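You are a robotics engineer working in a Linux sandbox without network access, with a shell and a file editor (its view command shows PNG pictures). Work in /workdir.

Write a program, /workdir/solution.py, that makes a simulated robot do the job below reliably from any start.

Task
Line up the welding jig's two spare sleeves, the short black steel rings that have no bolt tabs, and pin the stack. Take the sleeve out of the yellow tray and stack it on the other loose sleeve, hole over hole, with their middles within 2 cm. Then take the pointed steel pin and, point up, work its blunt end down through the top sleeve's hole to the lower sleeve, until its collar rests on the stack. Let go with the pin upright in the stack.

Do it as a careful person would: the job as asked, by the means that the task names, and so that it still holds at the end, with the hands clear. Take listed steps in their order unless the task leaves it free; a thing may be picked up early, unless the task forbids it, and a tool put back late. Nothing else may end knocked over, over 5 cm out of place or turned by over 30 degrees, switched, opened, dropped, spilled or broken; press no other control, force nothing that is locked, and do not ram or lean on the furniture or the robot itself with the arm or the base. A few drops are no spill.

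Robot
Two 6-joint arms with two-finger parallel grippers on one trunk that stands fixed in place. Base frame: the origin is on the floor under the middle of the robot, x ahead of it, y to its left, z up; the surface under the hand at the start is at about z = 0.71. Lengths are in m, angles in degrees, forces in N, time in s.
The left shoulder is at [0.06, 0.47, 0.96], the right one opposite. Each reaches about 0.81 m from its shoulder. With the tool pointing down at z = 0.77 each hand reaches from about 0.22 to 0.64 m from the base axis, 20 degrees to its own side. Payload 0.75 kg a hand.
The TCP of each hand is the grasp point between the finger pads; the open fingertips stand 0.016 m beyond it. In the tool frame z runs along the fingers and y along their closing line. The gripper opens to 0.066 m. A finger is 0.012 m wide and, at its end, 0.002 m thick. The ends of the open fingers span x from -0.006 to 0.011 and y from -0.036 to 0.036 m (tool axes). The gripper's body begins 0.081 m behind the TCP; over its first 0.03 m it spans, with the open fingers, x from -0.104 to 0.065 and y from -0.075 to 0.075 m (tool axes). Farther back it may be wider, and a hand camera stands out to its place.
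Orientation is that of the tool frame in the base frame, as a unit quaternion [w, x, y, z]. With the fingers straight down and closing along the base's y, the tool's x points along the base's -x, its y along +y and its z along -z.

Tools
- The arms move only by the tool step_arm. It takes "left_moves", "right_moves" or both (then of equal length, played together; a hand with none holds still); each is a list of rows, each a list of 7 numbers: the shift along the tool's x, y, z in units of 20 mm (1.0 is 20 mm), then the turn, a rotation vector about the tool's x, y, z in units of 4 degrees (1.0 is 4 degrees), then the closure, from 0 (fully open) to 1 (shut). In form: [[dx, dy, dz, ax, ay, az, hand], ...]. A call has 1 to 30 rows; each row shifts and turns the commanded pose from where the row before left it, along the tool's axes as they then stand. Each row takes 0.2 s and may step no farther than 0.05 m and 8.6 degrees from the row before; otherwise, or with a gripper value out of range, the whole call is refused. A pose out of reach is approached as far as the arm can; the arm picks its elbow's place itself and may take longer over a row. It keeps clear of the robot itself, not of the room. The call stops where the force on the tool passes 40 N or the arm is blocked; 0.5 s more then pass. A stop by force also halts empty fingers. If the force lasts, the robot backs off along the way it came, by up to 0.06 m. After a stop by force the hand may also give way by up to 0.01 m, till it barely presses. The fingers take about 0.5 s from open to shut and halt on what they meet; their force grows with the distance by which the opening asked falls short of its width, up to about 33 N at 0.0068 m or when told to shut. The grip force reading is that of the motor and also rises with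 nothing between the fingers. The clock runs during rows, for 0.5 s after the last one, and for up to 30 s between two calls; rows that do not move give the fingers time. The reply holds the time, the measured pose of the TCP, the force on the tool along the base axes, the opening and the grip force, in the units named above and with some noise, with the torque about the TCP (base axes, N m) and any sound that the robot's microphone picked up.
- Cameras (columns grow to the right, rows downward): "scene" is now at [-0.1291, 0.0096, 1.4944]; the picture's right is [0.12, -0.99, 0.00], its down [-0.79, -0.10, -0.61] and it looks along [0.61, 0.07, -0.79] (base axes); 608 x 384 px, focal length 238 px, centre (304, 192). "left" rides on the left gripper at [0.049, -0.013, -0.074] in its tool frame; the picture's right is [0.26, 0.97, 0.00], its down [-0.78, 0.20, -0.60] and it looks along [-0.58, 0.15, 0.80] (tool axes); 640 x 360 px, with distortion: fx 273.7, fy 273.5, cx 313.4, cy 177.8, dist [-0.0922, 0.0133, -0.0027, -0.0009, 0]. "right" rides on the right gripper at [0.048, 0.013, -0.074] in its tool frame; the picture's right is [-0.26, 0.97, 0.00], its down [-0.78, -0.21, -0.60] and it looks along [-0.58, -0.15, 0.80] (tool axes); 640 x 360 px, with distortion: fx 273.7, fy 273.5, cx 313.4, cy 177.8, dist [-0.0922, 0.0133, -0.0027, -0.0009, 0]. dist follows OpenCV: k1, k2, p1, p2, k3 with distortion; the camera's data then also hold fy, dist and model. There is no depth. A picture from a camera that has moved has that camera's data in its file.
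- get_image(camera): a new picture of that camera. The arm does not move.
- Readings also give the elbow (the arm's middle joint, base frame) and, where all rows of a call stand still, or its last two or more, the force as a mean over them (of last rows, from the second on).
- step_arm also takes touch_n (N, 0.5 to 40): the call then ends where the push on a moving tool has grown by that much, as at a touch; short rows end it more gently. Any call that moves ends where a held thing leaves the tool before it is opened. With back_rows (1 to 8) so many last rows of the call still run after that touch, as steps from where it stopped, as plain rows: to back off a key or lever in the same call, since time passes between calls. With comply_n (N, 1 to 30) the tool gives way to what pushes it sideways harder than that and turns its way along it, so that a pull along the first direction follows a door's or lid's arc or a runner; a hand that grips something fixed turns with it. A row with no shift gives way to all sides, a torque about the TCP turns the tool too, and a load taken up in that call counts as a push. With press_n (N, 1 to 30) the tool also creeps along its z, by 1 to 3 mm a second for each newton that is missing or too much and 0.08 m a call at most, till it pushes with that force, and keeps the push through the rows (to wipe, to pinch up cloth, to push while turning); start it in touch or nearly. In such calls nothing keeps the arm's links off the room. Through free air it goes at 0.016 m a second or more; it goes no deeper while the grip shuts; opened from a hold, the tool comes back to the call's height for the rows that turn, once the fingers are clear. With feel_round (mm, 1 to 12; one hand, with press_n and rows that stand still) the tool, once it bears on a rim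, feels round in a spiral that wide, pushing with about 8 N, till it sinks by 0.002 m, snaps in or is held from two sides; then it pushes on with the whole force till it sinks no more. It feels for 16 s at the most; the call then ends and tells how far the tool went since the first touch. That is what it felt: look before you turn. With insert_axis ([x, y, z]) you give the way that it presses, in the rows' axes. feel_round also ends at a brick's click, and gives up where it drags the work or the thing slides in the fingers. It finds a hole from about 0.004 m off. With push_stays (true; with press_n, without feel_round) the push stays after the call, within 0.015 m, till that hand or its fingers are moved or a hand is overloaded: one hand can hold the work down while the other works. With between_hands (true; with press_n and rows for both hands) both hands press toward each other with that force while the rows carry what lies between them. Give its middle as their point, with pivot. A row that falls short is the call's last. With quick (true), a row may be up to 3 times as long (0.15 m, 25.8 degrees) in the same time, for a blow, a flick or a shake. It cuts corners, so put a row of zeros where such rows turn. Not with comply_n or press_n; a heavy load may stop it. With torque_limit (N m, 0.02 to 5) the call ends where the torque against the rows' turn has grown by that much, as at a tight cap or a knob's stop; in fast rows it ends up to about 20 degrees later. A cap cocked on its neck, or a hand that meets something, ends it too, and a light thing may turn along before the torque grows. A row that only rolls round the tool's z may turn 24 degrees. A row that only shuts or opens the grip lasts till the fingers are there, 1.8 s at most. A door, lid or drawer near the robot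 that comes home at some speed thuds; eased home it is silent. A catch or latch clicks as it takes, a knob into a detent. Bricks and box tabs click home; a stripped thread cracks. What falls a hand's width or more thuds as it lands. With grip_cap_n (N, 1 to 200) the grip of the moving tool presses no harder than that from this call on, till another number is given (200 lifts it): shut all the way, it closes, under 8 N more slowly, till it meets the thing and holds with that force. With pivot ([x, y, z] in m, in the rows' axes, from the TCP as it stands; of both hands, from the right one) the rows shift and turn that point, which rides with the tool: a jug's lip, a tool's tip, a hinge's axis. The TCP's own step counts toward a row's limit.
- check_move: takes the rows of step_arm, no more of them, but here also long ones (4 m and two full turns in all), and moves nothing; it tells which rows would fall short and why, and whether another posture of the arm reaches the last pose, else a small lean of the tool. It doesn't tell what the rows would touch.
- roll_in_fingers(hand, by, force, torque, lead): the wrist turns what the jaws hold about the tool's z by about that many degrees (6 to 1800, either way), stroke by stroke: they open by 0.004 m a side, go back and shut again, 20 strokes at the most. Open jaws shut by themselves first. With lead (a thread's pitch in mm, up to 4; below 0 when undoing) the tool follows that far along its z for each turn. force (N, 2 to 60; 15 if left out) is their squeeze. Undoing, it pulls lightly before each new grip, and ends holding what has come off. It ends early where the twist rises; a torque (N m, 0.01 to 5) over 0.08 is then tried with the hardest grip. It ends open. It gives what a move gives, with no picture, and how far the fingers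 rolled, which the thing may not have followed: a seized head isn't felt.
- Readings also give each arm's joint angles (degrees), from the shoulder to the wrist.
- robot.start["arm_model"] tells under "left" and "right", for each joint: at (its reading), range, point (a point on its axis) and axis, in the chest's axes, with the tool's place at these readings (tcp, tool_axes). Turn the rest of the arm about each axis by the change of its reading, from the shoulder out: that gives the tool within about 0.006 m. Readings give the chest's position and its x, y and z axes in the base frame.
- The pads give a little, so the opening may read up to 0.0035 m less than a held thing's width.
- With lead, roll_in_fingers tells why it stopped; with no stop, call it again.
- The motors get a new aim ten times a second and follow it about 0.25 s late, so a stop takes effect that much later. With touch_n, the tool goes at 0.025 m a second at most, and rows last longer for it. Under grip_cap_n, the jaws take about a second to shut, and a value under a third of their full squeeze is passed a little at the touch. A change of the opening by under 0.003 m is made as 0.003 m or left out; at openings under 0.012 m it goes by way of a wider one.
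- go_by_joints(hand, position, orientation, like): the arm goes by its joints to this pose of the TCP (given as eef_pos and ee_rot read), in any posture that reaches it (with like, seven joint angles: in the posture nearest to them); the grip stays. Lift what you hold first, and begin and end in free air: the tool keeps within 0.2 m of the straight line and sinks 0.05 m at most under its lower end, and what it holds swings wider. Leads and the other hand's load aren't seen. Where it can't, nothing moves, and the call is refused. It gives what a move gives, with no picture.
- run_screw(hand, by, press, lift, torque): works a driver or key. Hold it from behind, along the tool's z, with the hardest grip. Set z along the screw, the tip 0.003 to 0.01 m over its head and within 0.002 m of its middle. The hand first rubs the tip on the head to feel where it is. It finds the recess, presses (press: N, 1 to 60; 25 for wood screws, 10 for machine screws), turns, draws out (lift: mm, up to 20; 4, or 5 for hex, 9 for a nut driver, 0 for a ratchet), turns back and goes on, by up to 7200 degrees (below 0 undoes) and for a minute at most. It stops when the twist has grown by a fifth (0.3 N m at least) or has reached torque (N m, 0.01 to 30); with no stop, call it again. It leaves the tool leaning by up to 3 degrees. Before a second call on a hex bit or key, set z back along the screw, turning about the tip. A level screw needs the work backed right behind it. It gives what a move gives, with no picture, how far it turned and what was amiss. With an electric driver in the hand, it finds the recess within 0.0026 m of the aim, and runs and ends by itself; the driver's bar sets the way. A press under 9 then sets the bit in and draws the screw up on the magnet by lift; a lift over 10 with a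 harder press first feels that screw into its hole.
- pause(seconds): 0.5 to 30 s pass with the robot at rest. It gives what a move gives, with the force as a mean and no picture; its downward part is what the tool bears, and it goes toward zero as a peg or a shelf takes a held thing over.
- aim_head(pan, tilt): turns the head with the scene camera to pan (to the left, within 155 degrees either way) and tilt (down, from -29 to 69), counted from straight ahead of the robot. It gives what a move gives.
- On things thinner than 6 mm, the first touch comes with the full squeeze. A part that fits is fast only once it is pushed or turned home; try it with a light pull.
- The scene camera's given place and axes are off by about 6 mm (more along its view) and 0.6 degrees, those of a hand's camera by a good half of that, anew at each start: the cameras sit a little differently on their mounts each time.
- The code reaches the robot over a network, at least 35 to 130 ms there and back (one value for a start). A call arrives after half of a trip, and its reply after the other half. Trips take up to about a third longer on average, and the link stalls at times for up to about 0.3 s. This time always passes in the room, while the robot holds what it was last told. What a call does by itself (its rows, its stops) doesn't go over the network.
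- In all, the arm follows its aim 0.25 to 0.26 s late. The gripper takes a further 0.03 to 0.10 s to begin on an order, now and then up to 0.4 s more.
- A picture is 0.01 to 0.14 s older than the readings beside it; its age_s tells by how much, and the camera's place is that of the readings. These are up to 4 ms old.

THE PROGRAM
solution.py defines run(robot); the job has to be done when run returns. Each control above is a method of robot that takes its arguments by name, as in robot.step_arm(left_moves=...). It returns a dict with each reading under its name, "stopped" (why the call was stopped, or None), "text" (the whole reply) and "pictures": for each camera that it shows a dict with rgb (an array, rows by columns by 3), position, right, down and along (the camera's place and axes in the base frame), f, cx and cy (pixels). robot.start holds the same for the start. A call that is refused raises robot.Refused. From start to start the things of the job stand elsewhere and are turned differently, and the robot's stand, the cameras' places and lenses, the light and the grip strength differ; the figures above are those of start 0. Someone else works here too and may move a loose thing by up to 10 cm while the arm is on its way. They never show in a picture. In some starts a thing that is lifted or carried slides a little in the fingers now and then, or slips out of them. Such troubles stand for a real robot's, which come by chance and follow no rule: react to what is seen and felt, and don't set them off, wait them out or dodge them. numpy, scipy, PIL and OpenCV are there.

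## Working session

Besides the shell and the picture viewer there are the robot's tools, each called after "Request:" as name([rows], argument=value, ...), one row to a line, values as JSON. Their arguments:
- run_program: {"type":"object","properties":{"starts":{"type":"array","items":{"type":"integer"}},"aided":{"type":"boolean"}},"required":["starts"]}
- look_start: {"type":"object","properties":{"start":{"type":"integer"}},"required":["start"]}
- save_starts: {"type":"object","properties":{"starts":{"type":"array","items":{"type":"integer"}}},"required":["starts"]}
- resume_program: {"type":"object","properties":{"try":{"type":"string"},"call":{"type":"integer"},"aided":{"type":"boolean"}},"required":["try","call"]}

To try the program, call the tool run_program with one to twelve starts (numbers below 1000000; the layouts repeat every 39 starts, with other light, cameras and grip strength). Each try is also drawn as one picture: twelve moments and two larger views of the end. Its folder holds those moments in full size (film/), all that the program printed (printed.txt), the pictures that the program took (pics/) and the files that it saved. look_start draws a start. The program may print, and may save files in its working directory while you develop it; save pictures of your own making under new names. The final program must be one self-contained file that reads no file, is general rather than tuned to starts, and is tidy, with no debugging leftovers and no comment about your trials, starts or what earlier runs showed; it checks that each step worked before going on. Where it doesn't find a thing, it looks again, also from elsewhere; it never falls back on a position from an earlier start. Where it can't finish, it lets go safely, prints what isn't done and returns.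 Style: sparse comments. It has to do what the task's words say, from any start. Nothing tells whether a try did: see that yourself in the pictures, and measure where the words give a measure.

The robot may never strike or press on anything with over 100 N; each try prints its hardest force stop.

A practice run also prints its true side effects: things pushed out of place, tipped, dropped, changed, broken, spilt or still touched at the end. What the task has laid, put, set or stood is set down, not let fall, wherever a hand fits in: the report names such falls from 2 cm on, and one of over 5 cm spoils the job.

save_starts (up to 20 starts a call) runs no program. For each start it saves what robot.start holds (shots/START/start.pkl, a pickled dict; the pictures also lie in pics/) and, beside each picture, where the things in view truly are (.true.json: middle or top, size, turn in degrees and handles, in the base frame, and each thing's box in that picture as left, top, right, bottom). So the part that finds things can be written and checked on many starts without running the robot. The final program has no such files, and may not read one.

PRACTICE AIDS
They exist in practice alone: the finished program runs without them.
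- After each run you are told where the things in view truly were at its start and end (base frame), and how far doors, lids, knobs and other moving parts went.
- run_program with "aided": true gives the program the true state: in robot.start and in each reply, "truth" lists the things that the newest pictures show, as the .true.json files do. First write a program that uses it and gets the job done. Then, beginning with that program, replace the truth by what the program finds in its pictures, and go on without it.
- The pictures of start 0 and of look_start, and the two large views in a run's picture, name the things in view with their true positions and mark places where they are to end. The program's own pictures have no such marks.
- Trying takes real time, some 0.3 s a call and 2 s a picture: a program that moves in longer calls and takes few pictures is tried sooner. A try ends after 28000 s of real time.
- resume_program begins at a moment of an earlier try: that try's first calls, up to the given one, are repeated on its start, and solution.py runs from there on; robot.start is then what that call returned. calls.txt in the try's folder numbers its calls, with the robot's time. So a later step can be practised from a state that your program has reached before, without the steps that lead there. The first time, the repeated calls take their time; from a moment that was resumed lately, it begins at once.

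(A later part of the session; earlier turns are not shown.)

Request:
run_program(starts=[222,223,224,225,226,227,228,229,230,231,232,233])

```text
start 222: the program ran to its end; ended at 158 s after 165 calls; force stops 0; side effects: none; picture: runs/047_start222/film.png
truly, at the start (base frame, m): spare bush middle [0.23, 0.13, 0.729], turned -90.0 degrees; spare bush middle [0.343, -0.086, 0.725], turned -3.0 degrees; locating pin middle [0.43, 0.08, 0.75], turned -90.0 degrees; shim middle [0.4, -0.315, 0.711], turned -65.0 degrees; pin tray middle [0.25, 0.13, 0.727], turned -90.0 degrees; gusset bracket middle [0.55, 0.1, 0.728], turned -78.0 degrees; shim middle [0.51, -0.375, 0.712], turned -125.0 degrees
truly, at the end (base frame, m): spare bush middle [0.342, -0.087, 0.755], turned -16.0 degrees; spare bush middle [0.343, -0.086, 0.725], turned -3.0 degrees; locating pin middle [0.342, -0.086, 0.78], turned -107.0 degrees; pin tray middle [0.25, 0.13, 0.727], turned -90.0 degrees; shim middle [0.4, -0.315, 0.711], turned -65.0 degrees; gusset bracket middle [0.55, 0.1, 0.728], turned -78.0 degrees; shim middle [0.51, -0.375, 0.712], turned -125.0 degrees
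Done: the sleeves are stacked and pinned.

start 223: the program ran to its end; ended at 246 s after 245 calls; force stops 0; side effects: none; picture: runs/047_start223/film.png
truly, at the start (base frame, m): spare bush middle [0.28, 0.18, 0.729], turned -90.0 degrees; spare bush middle [0.338, -0.166, 0.725], turned 19.0 degrees; locating pin middle [0.48, 0.13, 0.75], turned -90.0 degrees; pin tray middle [0.3, 0.18, 0.727], turned -90.0 degrees; shim middle [0.45, -0.265, 0.711], turned -65.0 degrees; gusset bracket middle [0.6, 0.15, 0.728], turned -78.0 degrees; shim middle [0.56, -0.325, 0.712], turned -125.0 degrees; front right hand clamp middle [0.723, -0.118, 1.195], turned to -0.0 degrees (shut 0.0, open 75.0)
truly, at the end (base frame, m): spare bush middle [0.337, -0.167, 0.755], turned -57.0 degrees; spare bush middle [0.338, -0.166, 0.725], turned 19.0 degrees; locating pin middle [0.337, -0.167, 0.78], turned -154.0 degrees; shim middle [0.45, -0.265, 0.711], turned -65.0 degrees; shim middle [0.56, -0.325, 0.712], turned -125.0 degrees; pin tray middle [0.3, 0.18, 0.727], turned -90.0 degrees; gusset bracket middle [0.6, 0.15, 0.728], turned -78.0 degrees
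truly, parts that move: front right hand clamp turns from 0 (shut) to 75 (open) degrees: -0 at the start, -0 to -0 on the way, -0 at the end
advance: the left arm did not get there: stopped in row 5 (left hand): the held thing left the tool; the commanded pose is now the measured one
Done: the sleeves are stacked and pinned.

start 224: the program ran to its end; ended at 178 s after 166 calls; force stops 0; side effects: none; picture: runs/047_start224/film.png
truly, at the start (base frame, m): spare bush middle [0.33, 0.23, 0.729], turned -90.0 degrees; spare bush middle [0.432, -0.066, 0.725], turned -74.0 degrees; locating pin middle [0.53, 0.18, 0.75], turned -90.0 degrees; pin tray middle [0.35, 0.23, 0.727], turned -90.0 degrees; shim middle [0.5, -0.215, 0.711], turned -65.0 degrees; gusset bracket middle [0.65, 0.2, 0.728], turned -78.0 degrees; shim middle [0.61, -0.275, 0.712], turned -125.0 degrees
truly, at the end (base frame, m): spare bush middle [0.431, -0.065, 0.755], turned -47.0 degrees; spare bush middle [0.432, -0.066, 0.725], turned -74.0 degrees; locating pin middle [0.431, -0.064, 0.78], turned -135.0 degrees; shim middle [0.5, -0.215, 0.711], turned -65.0 degrees; pin tray middle [0.35, 0.23, 0.727], turned -90.0 degrees; shim middle [0.61, -0.275, 0.712], turned -125.0 degrees
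Done: the sleeves are stacked and pinned.

start 225: the program ran to its end; ended at 177 s after 173 calls; force stops 0; side effects: none; picture: runs/047_start225/film.png
truly, at the start (base frame, m): spare bush middle [0.38, 0.08, 0.729], turned -90.0 degrees; spare bush middle [0.364, -0.138, 0.725], turned 109.0 degrees; locating pin middle [0.58, 0.03, 0.75], turned -90.0 degrees; pin tray middle [0.4, 0.08, 0.727], turned -90.0 degrees; shim middle [0.55, -0.365, 0.711], turned -65.0 degrees; gusset bracket middle [0.7, 0.05, 0.728], turned -78.0 degrees; shim middle [0.66, -0.425, 0.712], turned -125.0 degrees
truly, at the end (base frame, m): spare bush middle [0.364, -0.138, 0.755], turned -154.0 degrees; spare bush middle [0.364, -0.138, 0.725], turned 109.0 degrees; locating pin middle [0.364, -0.139, 0.78], turned -113.0 degrees; pin tray middle [0.4, 0.08, 0.727], turned -90.0 degrees; shim middle [0.55, -0.365, 0.711], turned -65.0 degrees; gusset bracket middle [0.7, 0.05, 0.728], turned -78.0 degrees
Done: the sleeves are stacked and pinned.

start 226: the program ran to its end; ended at 225 s after 230 calls; force stops 0; side effects: none; picture: runs/047_start226/film.png
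truly, at the start (base frame, m): spare bush middle [0.28, 0.13, 0.729], turned -90.0 degrees; spare bush middle [0.376, -0.005, 0.725], turned 55.0 degrees; locating pin middle [0.48, 0.08, 0.75], turned -90.0 degrees; pin tray middle [0.3, 0.13, 0.727], turned -90.0 degrees; gusset bracket middle [0.6, 0.1, 0.728], turned -78.0 degrees; shim middle [0.45, -0.315, 0.711], turned -65.0 degrees
truly, at the end (base frame, m): spare bush middle [0.375, -0.006, 0.755], turned -100.0 degrees; spare bush middle [0.376, -0.005, 0.725], turned 55.0 degrees; locating pin middle [0.375, -0.006, 0.78], turned -100.0 degrees; pin tray middle [0.3, 0.13, 0.727], turned -90.0 degrees; gusset bracket middle [0.6, 0.1, 0.728], turned -78.0 degrees; shim middle [0.45, -0.315, 0.711], turned -65.0 degrees; shim middle [0.56, -0.375, 0.712], turned -125.0 degrees
advance: the left arm did not get there: stopped in row 4 (left hand): the held thing left the tool; the commanded pose is now the measured one
Done: the sleeves are stacked and pinned.

start 227: the program ran to its end; ended at 164 s after 161 calls; force stops 0; side effects: none; picture: runs/047_start227/film.png
truly, at the start (base frame, m): spare bush middle [0.33, 0.03, 0.729], turned -90.0 degrees; spare bush middle [0.378, -0.109, 0.725], turned 85.0 degrees; locating pin middle [0.53, -0.02, 0.75], turned -90.0 degrees; pin tray middle [0.35, 0.03, 0.727], turned -90.0 degrees; shim middle [0.5, -0.415, 0.711], turned -65.0 degrees; gusset bracket middle [0.65, 0.0, 0.728], turned -78.0 degrees; shim middle [0.61, -0.475, 0.712], turned -125.0 degrees; front right hand clamp middle [0.773, -0.269, 1.195], turned to -0.0 degrees (shut 0.0, open 75.0)
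truly, at the end (base frame, m): spare bush middle [0.377, -0.109, 0.755], turned -64.0 degrees; spare bush middle [0.378, -0.109, 0.725], turned 85.0 degrees; locating pin middle [0.376, -0.109, 0.78], turned -105.0 degrees; pin tray middle [0.35, 0.03, 0.727], turned -90.0 degrees; gusset bracket middle [0.65, 0.0, 0.728], turned -78.0 degrees; shim middle [0.5, -0.415, 0.711], turned -65.0 degrees; shim middle [0.61, -0.475, 0.712], turned -125.0 degrees
truly, parts that move: front right hand clamp turns from 0 (shut) to 75 (open) degrees: -0 at the start, -0 to -0 on the way, -0 at the end
Done: the sleeves are stacked and pinned.

start 228: the program ran to its end; ended at 172 s after 161 calls; force stops 0; side effects: none; picture: runs/047_start228/film.png
truly, at the start (base frame, m): spare bush middle [0.38, 0.28, 0.729], turned -90.0 degrees; spare bush middle [0.352, -0.008, 0.725], turned 172.0 degrees; locating pin middle [0.58, 0.23, 0.75], turned -90.0 degrees; pin tray middle [0.4, 0.28, 0.727], turned -90.0 degrees; gusset bracket middle [0.7, 0.25, 0.728], turned -78.0 degrees; shim middle [0.55, -0.165, 0.711], turned -65.0 degrees
truly, at the end (base frame, m): spare bush middle [0.351, -0.01, 0.755], turned -150.0 degrees; spare bush middle [0.352, -0.008, 0.725], turned 172.0 degrees; locating pin middle [0.351, -0.009, 0.78], turned -123.0 degrees; shim middle [0.55, -0.165, 0.711], turned -65.0 degrees; pin tray middle [0.4, 0.28, 0.727], turned -90.0 degrees; shim middle [0.66, -0.225, 0.712], turned -125.0 degrees
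Done: the sleeves are stacked and pinned.

start 229: the program ran to its end; ended at 183 s after 175 calls; force stops 0; side effects: none; picture: runs/047_start229/film.png
truly, at the start (base frame, m): spare bush middle [0.28, 0.18, 0.729], turned -90.0 degrees; spare bush middle [0.418, -0.077, 0.725], turned -77.0 degrees; locating pin middle [0.48, 0.13, 0.75], turned -90.0 degrees; shim middle [0.45, -0.265, 0.711], turned -65.0 degrees; pin tray middle [0.3, 0.18, 0.727], turned -90.0 degrees; shim middle [0.56, -0.325, 0.712], turned -125.0 degrees; gusset bracket middle [0.6, 0.15, 0.728], turned -78.0 degrees; front right hand clamp middle [0.723, -0.118, 1.195], turned to -0.0 degrees (shut 0.0, open 75.0)
truly, at the end (base frame, m): spare bush middle [0.415, -0.074, 0.755], turned -34.0 degrees; spare bush middle [0.418, -0.077, 0.725], turned -77.0 degrees; locating pin middle [0.415, -0.074, 0.78], turned -126.0 degrees; shim middle [0.45, -0.265, 0.711], turned -65.0 degrees; pin tray middle [0.3, 0.18, 0.727], turned -90.0 degrees; shim middle [0.56, -0.325, 0.712], turned -125.0 degrees
truly, parts that move: front right hand clamp turns from 0 (shut) to 75 (open) degrees: -0 at the start, -0 to -0 on the way, -0 at the end
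Done: the sleeves are stacked and pinned.

start 230: the program ran to its end; ended at 172 s after 163 calls; force stops 0; side effects: none; picture: runs/047_start230/film.png
truly, at the start (base frame, m): spare bush middle [0.33, 0.13, 0.729], turned -90.0 degrees; spare bush middle [0.326, -0.031, 0.725], turned 111.0 degrees; locating pin middle [0.53, 0.08, 0.75], turned -90.0 degrees; pin tray middle [0.35, 0.13, 0.727], turned -90.0 degrees; shim middle [0.5, -0.315, 0.711], turned -65.0 degrees; gusset bracket middle [0.65, 0.1, 0.728], turned -78.0 degrees
truly, at the end (base frame, m): spare bush middle [0.325, -0.031, 0.755], turned -107.0 degrees; spare bush middle [0.326, -0.031, 0.725], turned 111.0 degrees; locating pin middle [0.325, -0.031, 0.78], turned -112.0 degrees; pin tray middle [0.35, 0.13, 0.727], turned -90.0 degrees; shim middle [0.5, -0.315, 0.711], turned -65.0 degrees; gusset bracket middle [0.65, 0.1, 0.728], turned -78.0 degrees; shim middle [0.61, -0.375, 0.712], turned -125.0 degrees
Done: the sleeves are stacked and pinned.

start 231: the program ran to its end; ended at 183 s after 171 calls; force stops 0; side effects: none; picture: runs/047_start231/film.png
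truly, at the start (base frame, m): spare bush middle [0.38, 0.28, 0.729], turned -90.0 degrees; spare bush middle [0.507, -0.038, 0.725], turned 158.0 degrees; locating pin middle [0.58, 0.23, 0.75], turned -90.0 degrees; pin tray middle [0.4, 0.28, 0.727], turned -90.0 degrees; shim middle [0.55, -0.165, 0.711], turned -65.0 degrees; gusset bracket middle [0.7, 0.25, 0.728], turned -78.0 degrees
truly, at the end (base frame, m): spare bush middle [0.505, -0.038, 0.755], turned -48.0 degrees; spare bush middle [0.507, -0.038, 0.725], turned 158.0 degrees; locating pin middle [0.505, -0.038, 0.78], turned -143.0 degrees; shim middle [0.55, -0.165, 0.711], turned -65.0 degrees; shim middle [0.66, -0.225, 0.712], turned -125.0 degrees; pin tray middle [0.4, 0.28, 0.727], turned -90.0 degrees
Done: the sleeves are stacked and pinned.

start 232: the program ran to its end; ended at 183 s after 183 calls; force stops 0; side effects: none; picture: runs/047_start232/film.png
truly, at the start (base frame, m): spare bush middle [0.28, 0.13, 0.729], turned -90.0 degrees; spare bush middle [0.287, -0.068, 0.725], turned 101.0 degrees; locating pin middle [0.48, 0.08, 0.75], turned -90.0 degrees; pin tray middle [0.3, 0.13, 0.727], turned -90.0 degrees; shim middle [0.45, -0.315, 0.711], turned -65.0 degrees; gusset bracket middle [0.6, 0.1, 0.728], turned -78.0 degrees; shim middle [0.56, -0.375, 0.712], turned -125.0 degrees
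truly, at the end (base frame, m): spare bush middle [0.285, -0.068, 0.755], turned -100.0 degrees; spare bush middle [0.287, -0.068, 0.725], turned 101.0 degrees; locating pin middle [0.285, -0.068, 0.78], turned -109.0 degrees; pin tray middle [0.3, 0.13, 0.727], turned -90.0 degrees; shim middle [0.45, -0.315, 0.711], turned -65.0 degrees; shim middle [0.56, -0.375, 0.712], turned -125.0 degrees; gusset bracket middle [0.6, 0.1, 0.728], turned -78.0 degrees
Done: the sleeves are stacked and pinned.

start 233: the program ran to its end; ended at 332 s after 302 calls; force stops 0; side effects: none; picture: runs/047_start233/film.png
truly, at the start (base frame, m): spare bush middle [0.28, 0.08, 0.729], turned -90.0 degrees; spare bush middle [0.331, -0.033, 0.725], turned -105.0 degrees; locating pin middle [0.48, 0.03, 0.75], turned -90.0 degrees; pin tray middle [0.3, 0.08, 0.727], turned -90.0 degrees; shim middle [0.45, -0.365, 0.711], turned -65.0 degrees; gusset bracket middle [0.6, 0.05, 0.728], turned -78.0 degrees; shim middle [0.56, -0.425, 0.712], turned -125.0 degrees
truly, at the end (base frame, m): spare bush middle [0.331, -0.032, 0.755], turned -62.0 degrees; spare bush middle [0.331, -0.033, 0.725], turned -105.0 degrees; locating pin middle [0.33, -0.031, 0.78], turned -103.0 degrees; pin tray middle [0.3, 0.08, 0.727], turned -90.0 degrees; gusset bracket middle [0.6, 0.05, 0.728], turned -78.0 degrees; shim middle [0.45, -0.365, 0.711], turned -65.0 degrees; shim middle [0.56, -0.425, 0.712], turned -125.0 degrees
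advance: the left arm did not get there: stopped in row 4 (left hand): the held thing left the tool; the commanded pose is now the measured one
advance: the left arm did not get there: stopped in row 1 (left hand): the held thing left the tool; the commanded pose is now the measured one
Done: the sleeves are stacked and pinned.
```

View /workdir/runs/047_start229/film.png

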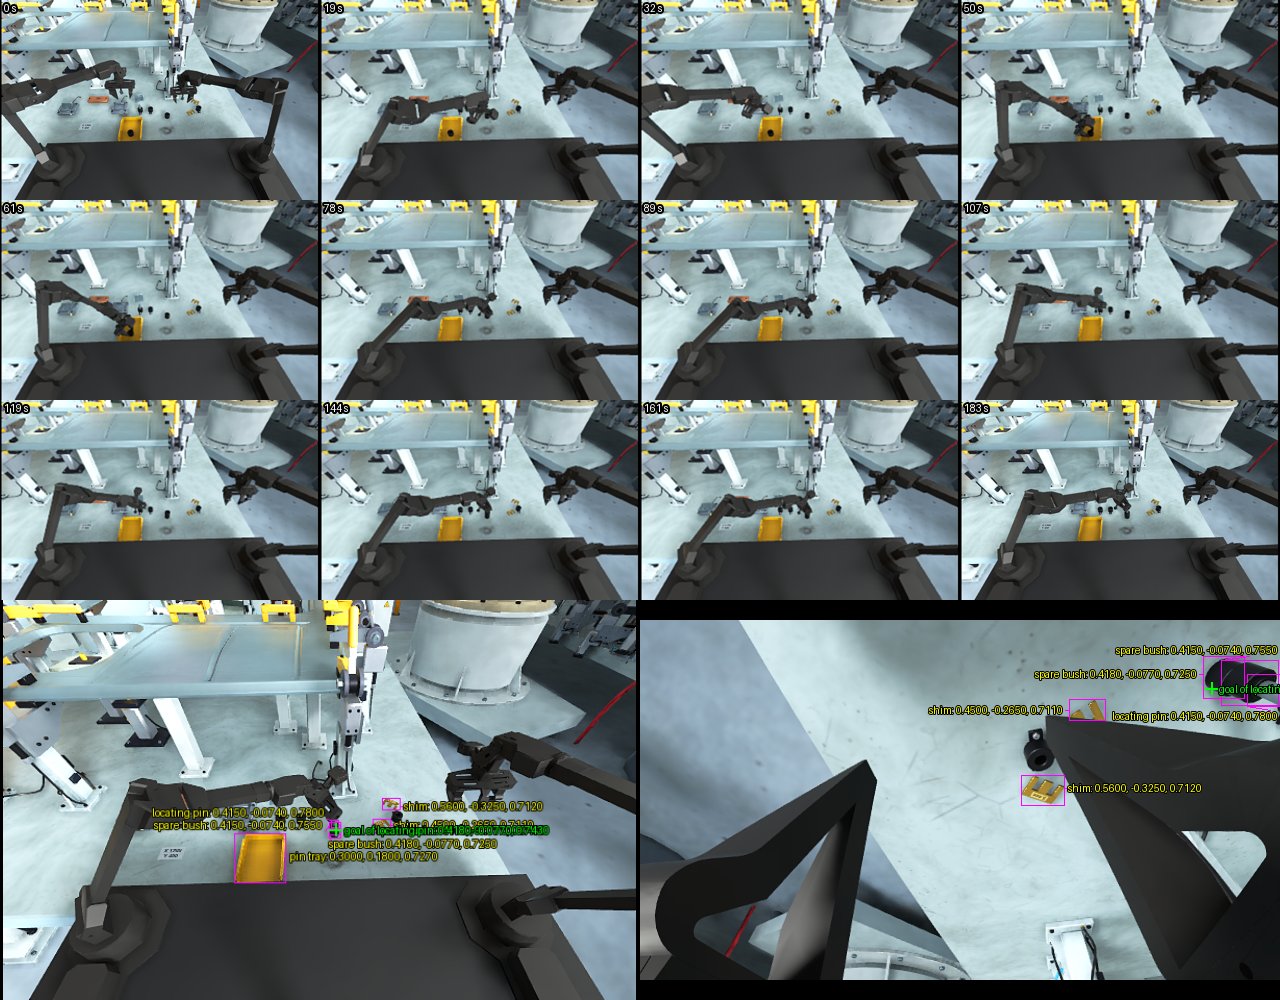

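Request:
run_program(starts=[1013,2718,3141,4669,5772,16180,27183,40127,58008,73205,141421,662607])

```text
start 1013: the program ran to its end; ended at 188 s after 175 calls; force stops 0; side effects: none; picture: runs/048_start1013/film.png
truly, at the start (base frame, m): spare bush middle [0.28, 0.08, 0.729], turned -90.0 degrees; spare bush middle [0.331, -0.033, 0.725], turned -105.0 degrees; locating pin middle [0.48, 0.03, 0.75], turned -90.0 degrees; pin tray middle [0.3, 0.08, 0.727], turned -90.0 degrees; shim middle [0.45, -0.365, 0.711], turned -65.0 degrees; gusset bracket middle [0.6, 0.05, 0.728], turned -78.0 degrees; front right hand clamp middle [0.723, -0.218, 1.195], turned to -0.0 degrees (shut 0.0, open 75.0); shim middle [0.56, -0.425, 0.712], turned -125.0 degrees
truly, at the end (base frame, m): spare bush middle [0.332, -0.035, 0.755], turned -108.0 degrees; spare bush middle [0.331, -0.033, 0.725], turned -105.0 degrees; locating pin middle [0.331, -0.035, 0.78], turned -104.0 degrees; pin tray middle [0.3, 0.08, 0.727], turned -90.0 degrees; shim middle [0.45, -0.365, 0.711], turned -65.0 degrees; gusset bracket middle [0.6, 0.05, 0.728], turned -78.0 degrees; shim middle [0.56, -0.425, 0.712], turned -125.0 degrees
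truly, parts that move: front right hand clamp turns from 0 (shut) to 75 (open) degrees: -0 at the start, -0 to -0 on the way, -0 at the end
Done: the sleeves are stacked and pinned.

start 2718: the program ran to its end; ended at 173 s after 176 calls; force stops 0; side effects: none; picture: runs/048_start2718/film.png
truly, at the start (base frame, m): spare bush middle [0.23, 0.13, 0.729], turned -90.0 degrees; spare bush middle [0.343, -0.086, 0.725], turned -3.0 degrees; locating pin middle [0.43, 0.08, 0.75], turned -90.0 degrees; shim middle [0.4, -0.315, 0.711], turned -65.0 degrees; pin tray middle [0.25, 0.13, 0.727], turned -90.0 degrees; shim middle [0.51, -0.375, 0.712], turned -125.0 degrees; front right hand clamp middle [0.673, -0.169, 1.195], turned to -0.0 degrees (shut 0.0, open 75.0); gusset bracket middle [0.55, 0.1, 0.728], turned -78.0 degrees
truly, at the end (base frame, m): spare bush middle [0.342, -0.087, 0.755], turned -10.0 degrees; spare bush middle [0.343, -0.086, 0.725], turned -3.0 degrees; locating pin middle [0.342, -0.086, 0.78], turned -106.0 degrees; pin tray middle [0.25, 0.13, 0.727], turned -90.0 degrees; shim middle [0.4, -0.315, 0.711], turned -65.0 degrees; gusset bracket middle [0.55, 0.1, 0.728], turned -78.0 degrees; shim middle [0.51, -0.375, 0.712], turned -125.0 degrees
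truly, parts that move: front right hand clamp turns from 0 (shut) to 75 (open) degrees: -0 at the start, -0 to -0 on the way, -0 at the end
Done: the sleeves are stacked and pinned.

start 3141: the program ran to its end; ended at 171 s after 163 calls; force stops 0; side effects: none; picture: runs/048_start3141/film.png
truly, at the start (base frame, m): spare bush middle [0.33, 0.23, 0.729], turned -90.0 degrees; spare bush middle [0.39, 0.034, 0.725], turned 34.0 degrees; locating pin middle [0.53, 0.18, 0.75], turned -90.0 degrees; pin tray middle [0.35, 0.23, 0.727], turned -90.0 degrees; shim middle [0.5, -0.215, 0.711], turned -65.0 degrees; gusset bracket middle [0.65, 0.2, 0.728], turned -78.0 degrees; gusset bracket middle [0.55, 0.74, 0.758], turned -90.0 degrees; shim middle [0.61, -0.275, 0.712], turned -125.0 degrees
truly, at the end (base frame, m): spare bush middle [0.391, 0.031, 0.755], turned -94.0 degrees; spare bush middle [0.39, 0.034, 0.725], turned 34.0 degrees; locating pin middle [0.391, 0.031, 0.78], turned -112.0 degrees; pin tray middle [0.35, 0.23, 0.727], turned -90.0 degrees; shim middle [0.5, -0.215, 0.711], turned -65.0 degrees; gusset bracket middle [0.65, 0.2, 0.728], turned -78.0 degrees; shim middle [0.61, -0.275, 0.712], turned -125.0 degrees
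Done: the sleeves are stacked and pinned.

start 4669: the program ran to its end; ended at 386 s after 373 calls; force stops 1, the hardest at 40 N; side effects: none; picture: runs/048_start4669/film.png
truly, at the start (base frame, m): spare bush middle [0.28, 0.18, 0.729], turned -90.0 degrees; spare bush middle [0.338, -0.166, 0.725], turned 19.0 degrees; locating pin middle [0.48, 0.13, 0.75], turned -90.0 degrees; pin tray middle [0.3, 0.18, 0.727], turned -90.0 degrees; shim middle [0.45, -0.265, 0.711], turned -65.0 degrees; gusset bracket middle [0.6, 0.15, 0.728], turned -78.0 degrees; shim middle [0.56, -0.325, 0.712], turned -125.0 degrees
truly, at the end (base frame, m): spare bush middle [0.337, -0.167, 0.755], turned 13.0 degrees; spare bush middle [0.338, -0.166, 0.725], turned 19.0 degrees; locating pin middle [0.337, -0.168, 0.78], turned -152.0 degrees; shim middle [0.45, -0.265, 0.711], turned -65.0 degrees; shim middle [0.56, -0.325, 0.712], turned -125.0 degrees; pin tray middle [0.3, 0.18, 0.727], turned -90.0 degrees; gusset bracket middle [0.6, 0.15, 0.728], turned -78.0 degrees
advance: the left arm did not get there: stopped in row 2 (left hand): the force on the tool passed its limit at 40 N (the readings are from after the stop); the commanded pose is now the measured one
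advance: no posture of the arm reaches the ring
advance: the left arm did not get there: stopped in row 7 (left hand): the held thing left the tool; the commanded pose is now the measured one
Done: the sleeves are stacked and pinned.

start 5772: the program ran to its end; ended at 180 s after 169 calls; force stops 0; side effects: none; picture: runs/048_start5772/film.png
truly, at the start (base frame, m): spare bush middle [0.33, 0.23, 0.729], turned -90.0 degrees; spare bush middle [0.345, -0.086, 0.725], turned -35.0 degrees; locating pin middle [0.53, 0.18, 0.75], turned -90.0 degrees; pin tray middle [0.35, 0.23, 0.727], turned -90.0 degrees; shim middle [0.5, -0.215, 0.711], turned -65.0 degrees; gusset bracket middle [0.65, 0.2, 0.728], turned -78.0 degrees; shim middle [0.61, -0.275, 0.712], turned -125.0 degrees
truly, at the end (base frame, m): spare bush middle [0.344, -0.088, 0.755], turned -60.0 degrees; spare bush middle [0.345, -0.086, 0.725], turned -35.0 degrees; locating pin middle [0.344, -0.088, 0.78], turned -123.0 degrees; shim middle [0.5, -0.215, 0.711], turned -65.0 degrees; pin tray middle [0.35, 0.23, 0.727], turned -90.0 degrees; shim middle [0.61, -0.275, 0.712], turned -125.0 degrees
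Done: the sleeves are stacked and pinned.

start 16180: the program ran to its end; ended at 171 s after 163 calls; force stops 0; side effects: none; picture: runs/048_start16180/film.png
truly, at the start (base frame, m): spare bush middle [0.28, 0.18, 0.729], turned -90.0 degrees; spare bush middle [0.418, -0.077, 0.725], turned -77.0 degrees; locating pin middle [0.48, 0.13, 0.75], turned -90.0 degrees; pin tray middle [0.3, 0.18, 0.727], turned -90.0 degrees; shim middle [0.45, -0.265, 0.711], turned -65.0 degrees; gusset bracket middle [0.6, 0.15, 0.728], turned -78.0 degrees; shim middle [0.56, -0.325, 0.712], turned -125.0 degrees; front right hand clamp middle [0.723, -0.118, 1.195], turned to -0.0 degrees (shut 0.0, open 75.0)
truly, at the end (base frame, m): spare bush middle [0.416, -0.078, 0.755], turned -26.0 degrees; spare bush middle [0.418, -0.077, 0.725], turned -77.0 degrees; locating pin middle [0.417, -0.078, 0.78], turned -123.0 degrees; shim middle [0.45, -0.265, 0.711], turned -65.0 degrees; pin tray middle [0.3, 0.18, 0.727], turned -90.0 degrees; gusset bracket middle [0.6, 0.15, 0.728], turned -78.0 degrees; shim middle [0.56, -0.325, 0.712], turned -125.0 degrees
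truly, parts that move: front right hand clamp turns from 0 (shut) to 75 (open) degrees: -0 at the start, -0 to -0 on the way, -0 at the end
Done: the sleeves are stacked and pinned.

start 27183: the program ran to its end; ended at 251 s after 242 calls; force stops 0; side effects: none; picture: runs/048_start27183/film.png
truly, at the start (base frame, m): spare bush middle [0.33, 0.23, 0.729], turned -90.0 degrees; spare bush middle [0.345, -0.086, 0.725], turned -35.0 degrees; locating pin middle [0.53, 0.18, 0.75], turned -90.0 degrees; shim middle [0.5, -0.215, 0.711], turned -65.0 degrees; pin tray middle [0.35, 0.23, 0.727], turned -90.0 degrees; shim middle [0.61, -0.275, 0.712], turned -125.0 degrees; gusset bracket middle [0.65, 0.2, 0.728], turned -78.0 degrees
truly, at the end (base frame, m): spare bush middle [0.344, -0.087, 0.755], turned -53.0 degrees; spare bush middle [0.345, -0.086, 0.725], turned -35.0 degrees; locating pin middle [0.344, -0.087, 0.78], turned -122.0 degrees; shim middle [0.5, -0.215, 0.711], turned -65.0 degrees; pin tray middle [0.35, 0.23, 0.727], turned -90.0 degrees; shim middle [0.61, -0.275, 0.712], turned -125.0 degrees
advance: the left arm did not get there: stopped in row 5 (left hand): the held thing left the tool; the commanded pose is now the measured one
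Done: the sleeves are stacked and pinned.

start 40127: the program ran to its end; ended at 176 s after 168 calls; force stops 0; side effects: none; picture: runs/048_start40127/film.png
truly, at the start (base frame, m): spare bush middle [0.33, 0.13, 0.729], turned -90.0 degrees; spare bush middle [0.326, -0.031, 0.725], turned 111.0 degrees; locating pin middle [0.53, 0.08, 0.75], turned -90.0 degrees; pin tray middle [0.35, 0.13, 0.727], turned -90.0 degrees; gusset bracket middle [0.65, 0.1, 0.728], turned -78.0 degrees; shim middle [0.5, -0.315, 0.711], turned -65.0 degrees
truly, at the end (base frame, m): spare bush middle [0.326, -0.03, 0.755], turned -111.0 degrees; spare bush middle [0.326, -0.031, 0.725], turned 111.0 degrees; locating pin middle [0.325, -0.031, 0.78], turned -106.0 degrees; pin tray middle [0.35, 0.13, 0.727], turned -90.0 degrees; shim middle [0.5, -0.315, 0.711], turned -65.0 degrees; gusset bracket middle [0.65, 0.1, 0.728], turned -78.0 degrees; shim middle [0.61, -0.375, 0.712], turned -125.0 degrees
Done: the sleeves are stacked and pinned.

start 58008: the program ran to its end; ended at 173 s after 165 calls; force stops 0; side effects: none; picture: runs/048_start58008/film.png
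truly, at the start (base frame, m): spare bush middle [0.28, 0.23, 0.729], turned -90.0 degrees; spare bush middle [0.306, -0.03, 0.725], turned 135.0 degrees; locating pin middle [0.48, 0.18, 0.75], turned -90.0 degrees; pin tray middle [0.3, 0.23, 0.727], turned -90.0 degrees; shim middle [0.45, -0.215, 0.711], turned -65.0 degrees; gusset bracket middle [0.6, 0.2, 0.728], turned -78.0 degrees; shim middle [0.56, -0.275, 0.712], turned -125.0 degrees
truly, at the end (base frame, m): spare bush middle [0.306, -0.029, 0.755], turned -63.0 degrees; spare bush middle [0.306, -0.03, 0.725], turned 135.0 degrees; locating pin middle [0.306, -0.029, 0.78], turned -121.0 degrees; pin tray middle [0.3, 0.23, 0.727], turned -90.0 degrees; shim middle [0.45, -0.215, 0.711], turned -65.0 degrees; shim middle [0.56, -0.275, 0.712], turned -125.0 degrees
Done: the sleeves are stacked and pinned.

start 73205: the program ran to its end; ended at 178 s after 170 calls; force stops 0; side effects: none; picture: runs/048_start73205/film.png
truly, at the start (base frame, m): spare bush middle [0.23, 0.18, 0.729], turned -90.0 degrees; spare bush middle [0.312, -0.146, 0.725], turned -78.0 degrees; locating pin middle [0.43, 0.13, 0.75], turned -90.0 degrees; gusset bracket middle [0.55, 0.15, 0.728], turned -78.0 degrees; pin tray middle [0.25, 0.18, 0.727], turned -90.0 degrees; shim middle [0.4, -0.265, 0.711], turned -65.0 degrees; shim middle [0.51, -0.325, 0.712], turned -125.0 degrees; front right hand clamp middle [0.673, -0.119, 1.195], turned to -0.0 degrees (shut 0.0, open 75.0)
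truly, at the end (base frame, m): spare bush middle [0.311, -0.147, 0.755], turned 24.0 degrees; spare bush middle [0.312, -0.146, 0.725], turned -78.0 degrees; locating pin middle [0.311, -0.146, 0.78], turned -149.0 degrees; shim middle [0.4, -0.265, 0.711], turned -65.0 degrees; shim middle [0.51, -0.325, 0.712], turned -125.0 degrees; pin tray middle [0.25, 0.18, 0.727], turned -90.0 degrees; gusset bracket middle [0.55, 0.15, 0.728], turned -78.0 degrees
truly, parts that move: front right hand clamp turns from 0 (shut) to 75 (open) degrees: -0 at the start, -0 to -0 on the way, -0 at the end
Done: the sleeves are stacked and pinned.

start 141421: the program ran to its end; ended at 180 s after 160 calls; force stops 0; side effects: none; picture: runs/048_start141421/film.png
truly, at the start (base frame, m): spare bush middle [0.33, 0.23, 0.729], turned -90.0 degrees; spare bush middle [0.481, -0.022, 0.725], turned -132.0 degrees; locating pin middle [0.53, 0.18, 0.75], turned -90.0 degrees; pin tray middle [0.35, 0.23, 0.727], turned -90.0 degrees; shim middle [0.5, -0.215, 0.711], turned -65.0 degrees; gusset bracket middle [0.65, 0.2, 0.728], turned -78.0 degrees; shim middle [0.61, -0.275, 0.712], turned -125.0 degrees
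truly, at the end (base frame, m): spare bush middle [0.481, -0.022, 0.755], turned -46.0 degrees; spare bush middle [0.481, -0.022, 0.725], turned -132.0 degrees; locating pin middle [0.48, -0.023, 0.78], turned -131.0 degrees; shim middle [0.5, -0.215, 0.711], turned -65.0 degrees; pin tray middle [0.35, 0.23, 0.727], turned -90.0 degrees; gusset bracket middle [0.65, 0.2, 0.728], turned -78.0 degrees; shim middle [0.61, -0.275, 0.712], turned -125.0 degrees
Done: the sleeves are stacked and pinned.

start 662607: the program ran to its end; ended at 171 s after 163 calls; force stops 0; side effects: none; picture: runs/048_start662607/film.png
truly, at the start (base frame, m): spare bush middle [0.38, 0.28, 0.729], turned -90.0 degrees; spare bush middle [0.507, -0.038, 0.725], turned 158.0 degrees; locating pin middle [0.58, 0.23, 0.75], turned -90.0 degrees; pin tray middle [0.4, 0.28, 0.727], turned -90.0 degrees; shim middle [0.55, -0.165, 0.711], turned -65.0 degrees
truly, at the end (base frame, m): spare bush middle [0.506, -0.038, 0.755], turned -48.0 degrees; spare bush middle [0.507, -0.038, 0.725], turned 158.0 degrees; locating pin middle [0.506, -0.038, 0.78], turned -144.0 degrees; shim middle [0.55, -0.165, 0.711], turned -65.0 degrees; shim middle [0.66, -0.225, 0.712], turned -125.0 degrees; pin tray middle [0.4, 0.28, 0.727], turned -90.0 degrees
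Done: the sleeves are stacked and pinned.
```

```bash
cd /workdir && md5sum solution.py && wc -l solution.py && python3 -c "import ast;ast.parse(open('solution.py').read());print('parses')" && grep -nE "open\(|pickle|truth|imwrite|\.save\(" solution.py; ls -d runs/047* runs/048* | wc -l
```

```text
2bd584a6e46d53338726ca4a5644bfc3  solution.py
1455 solution.py
parses
24
```

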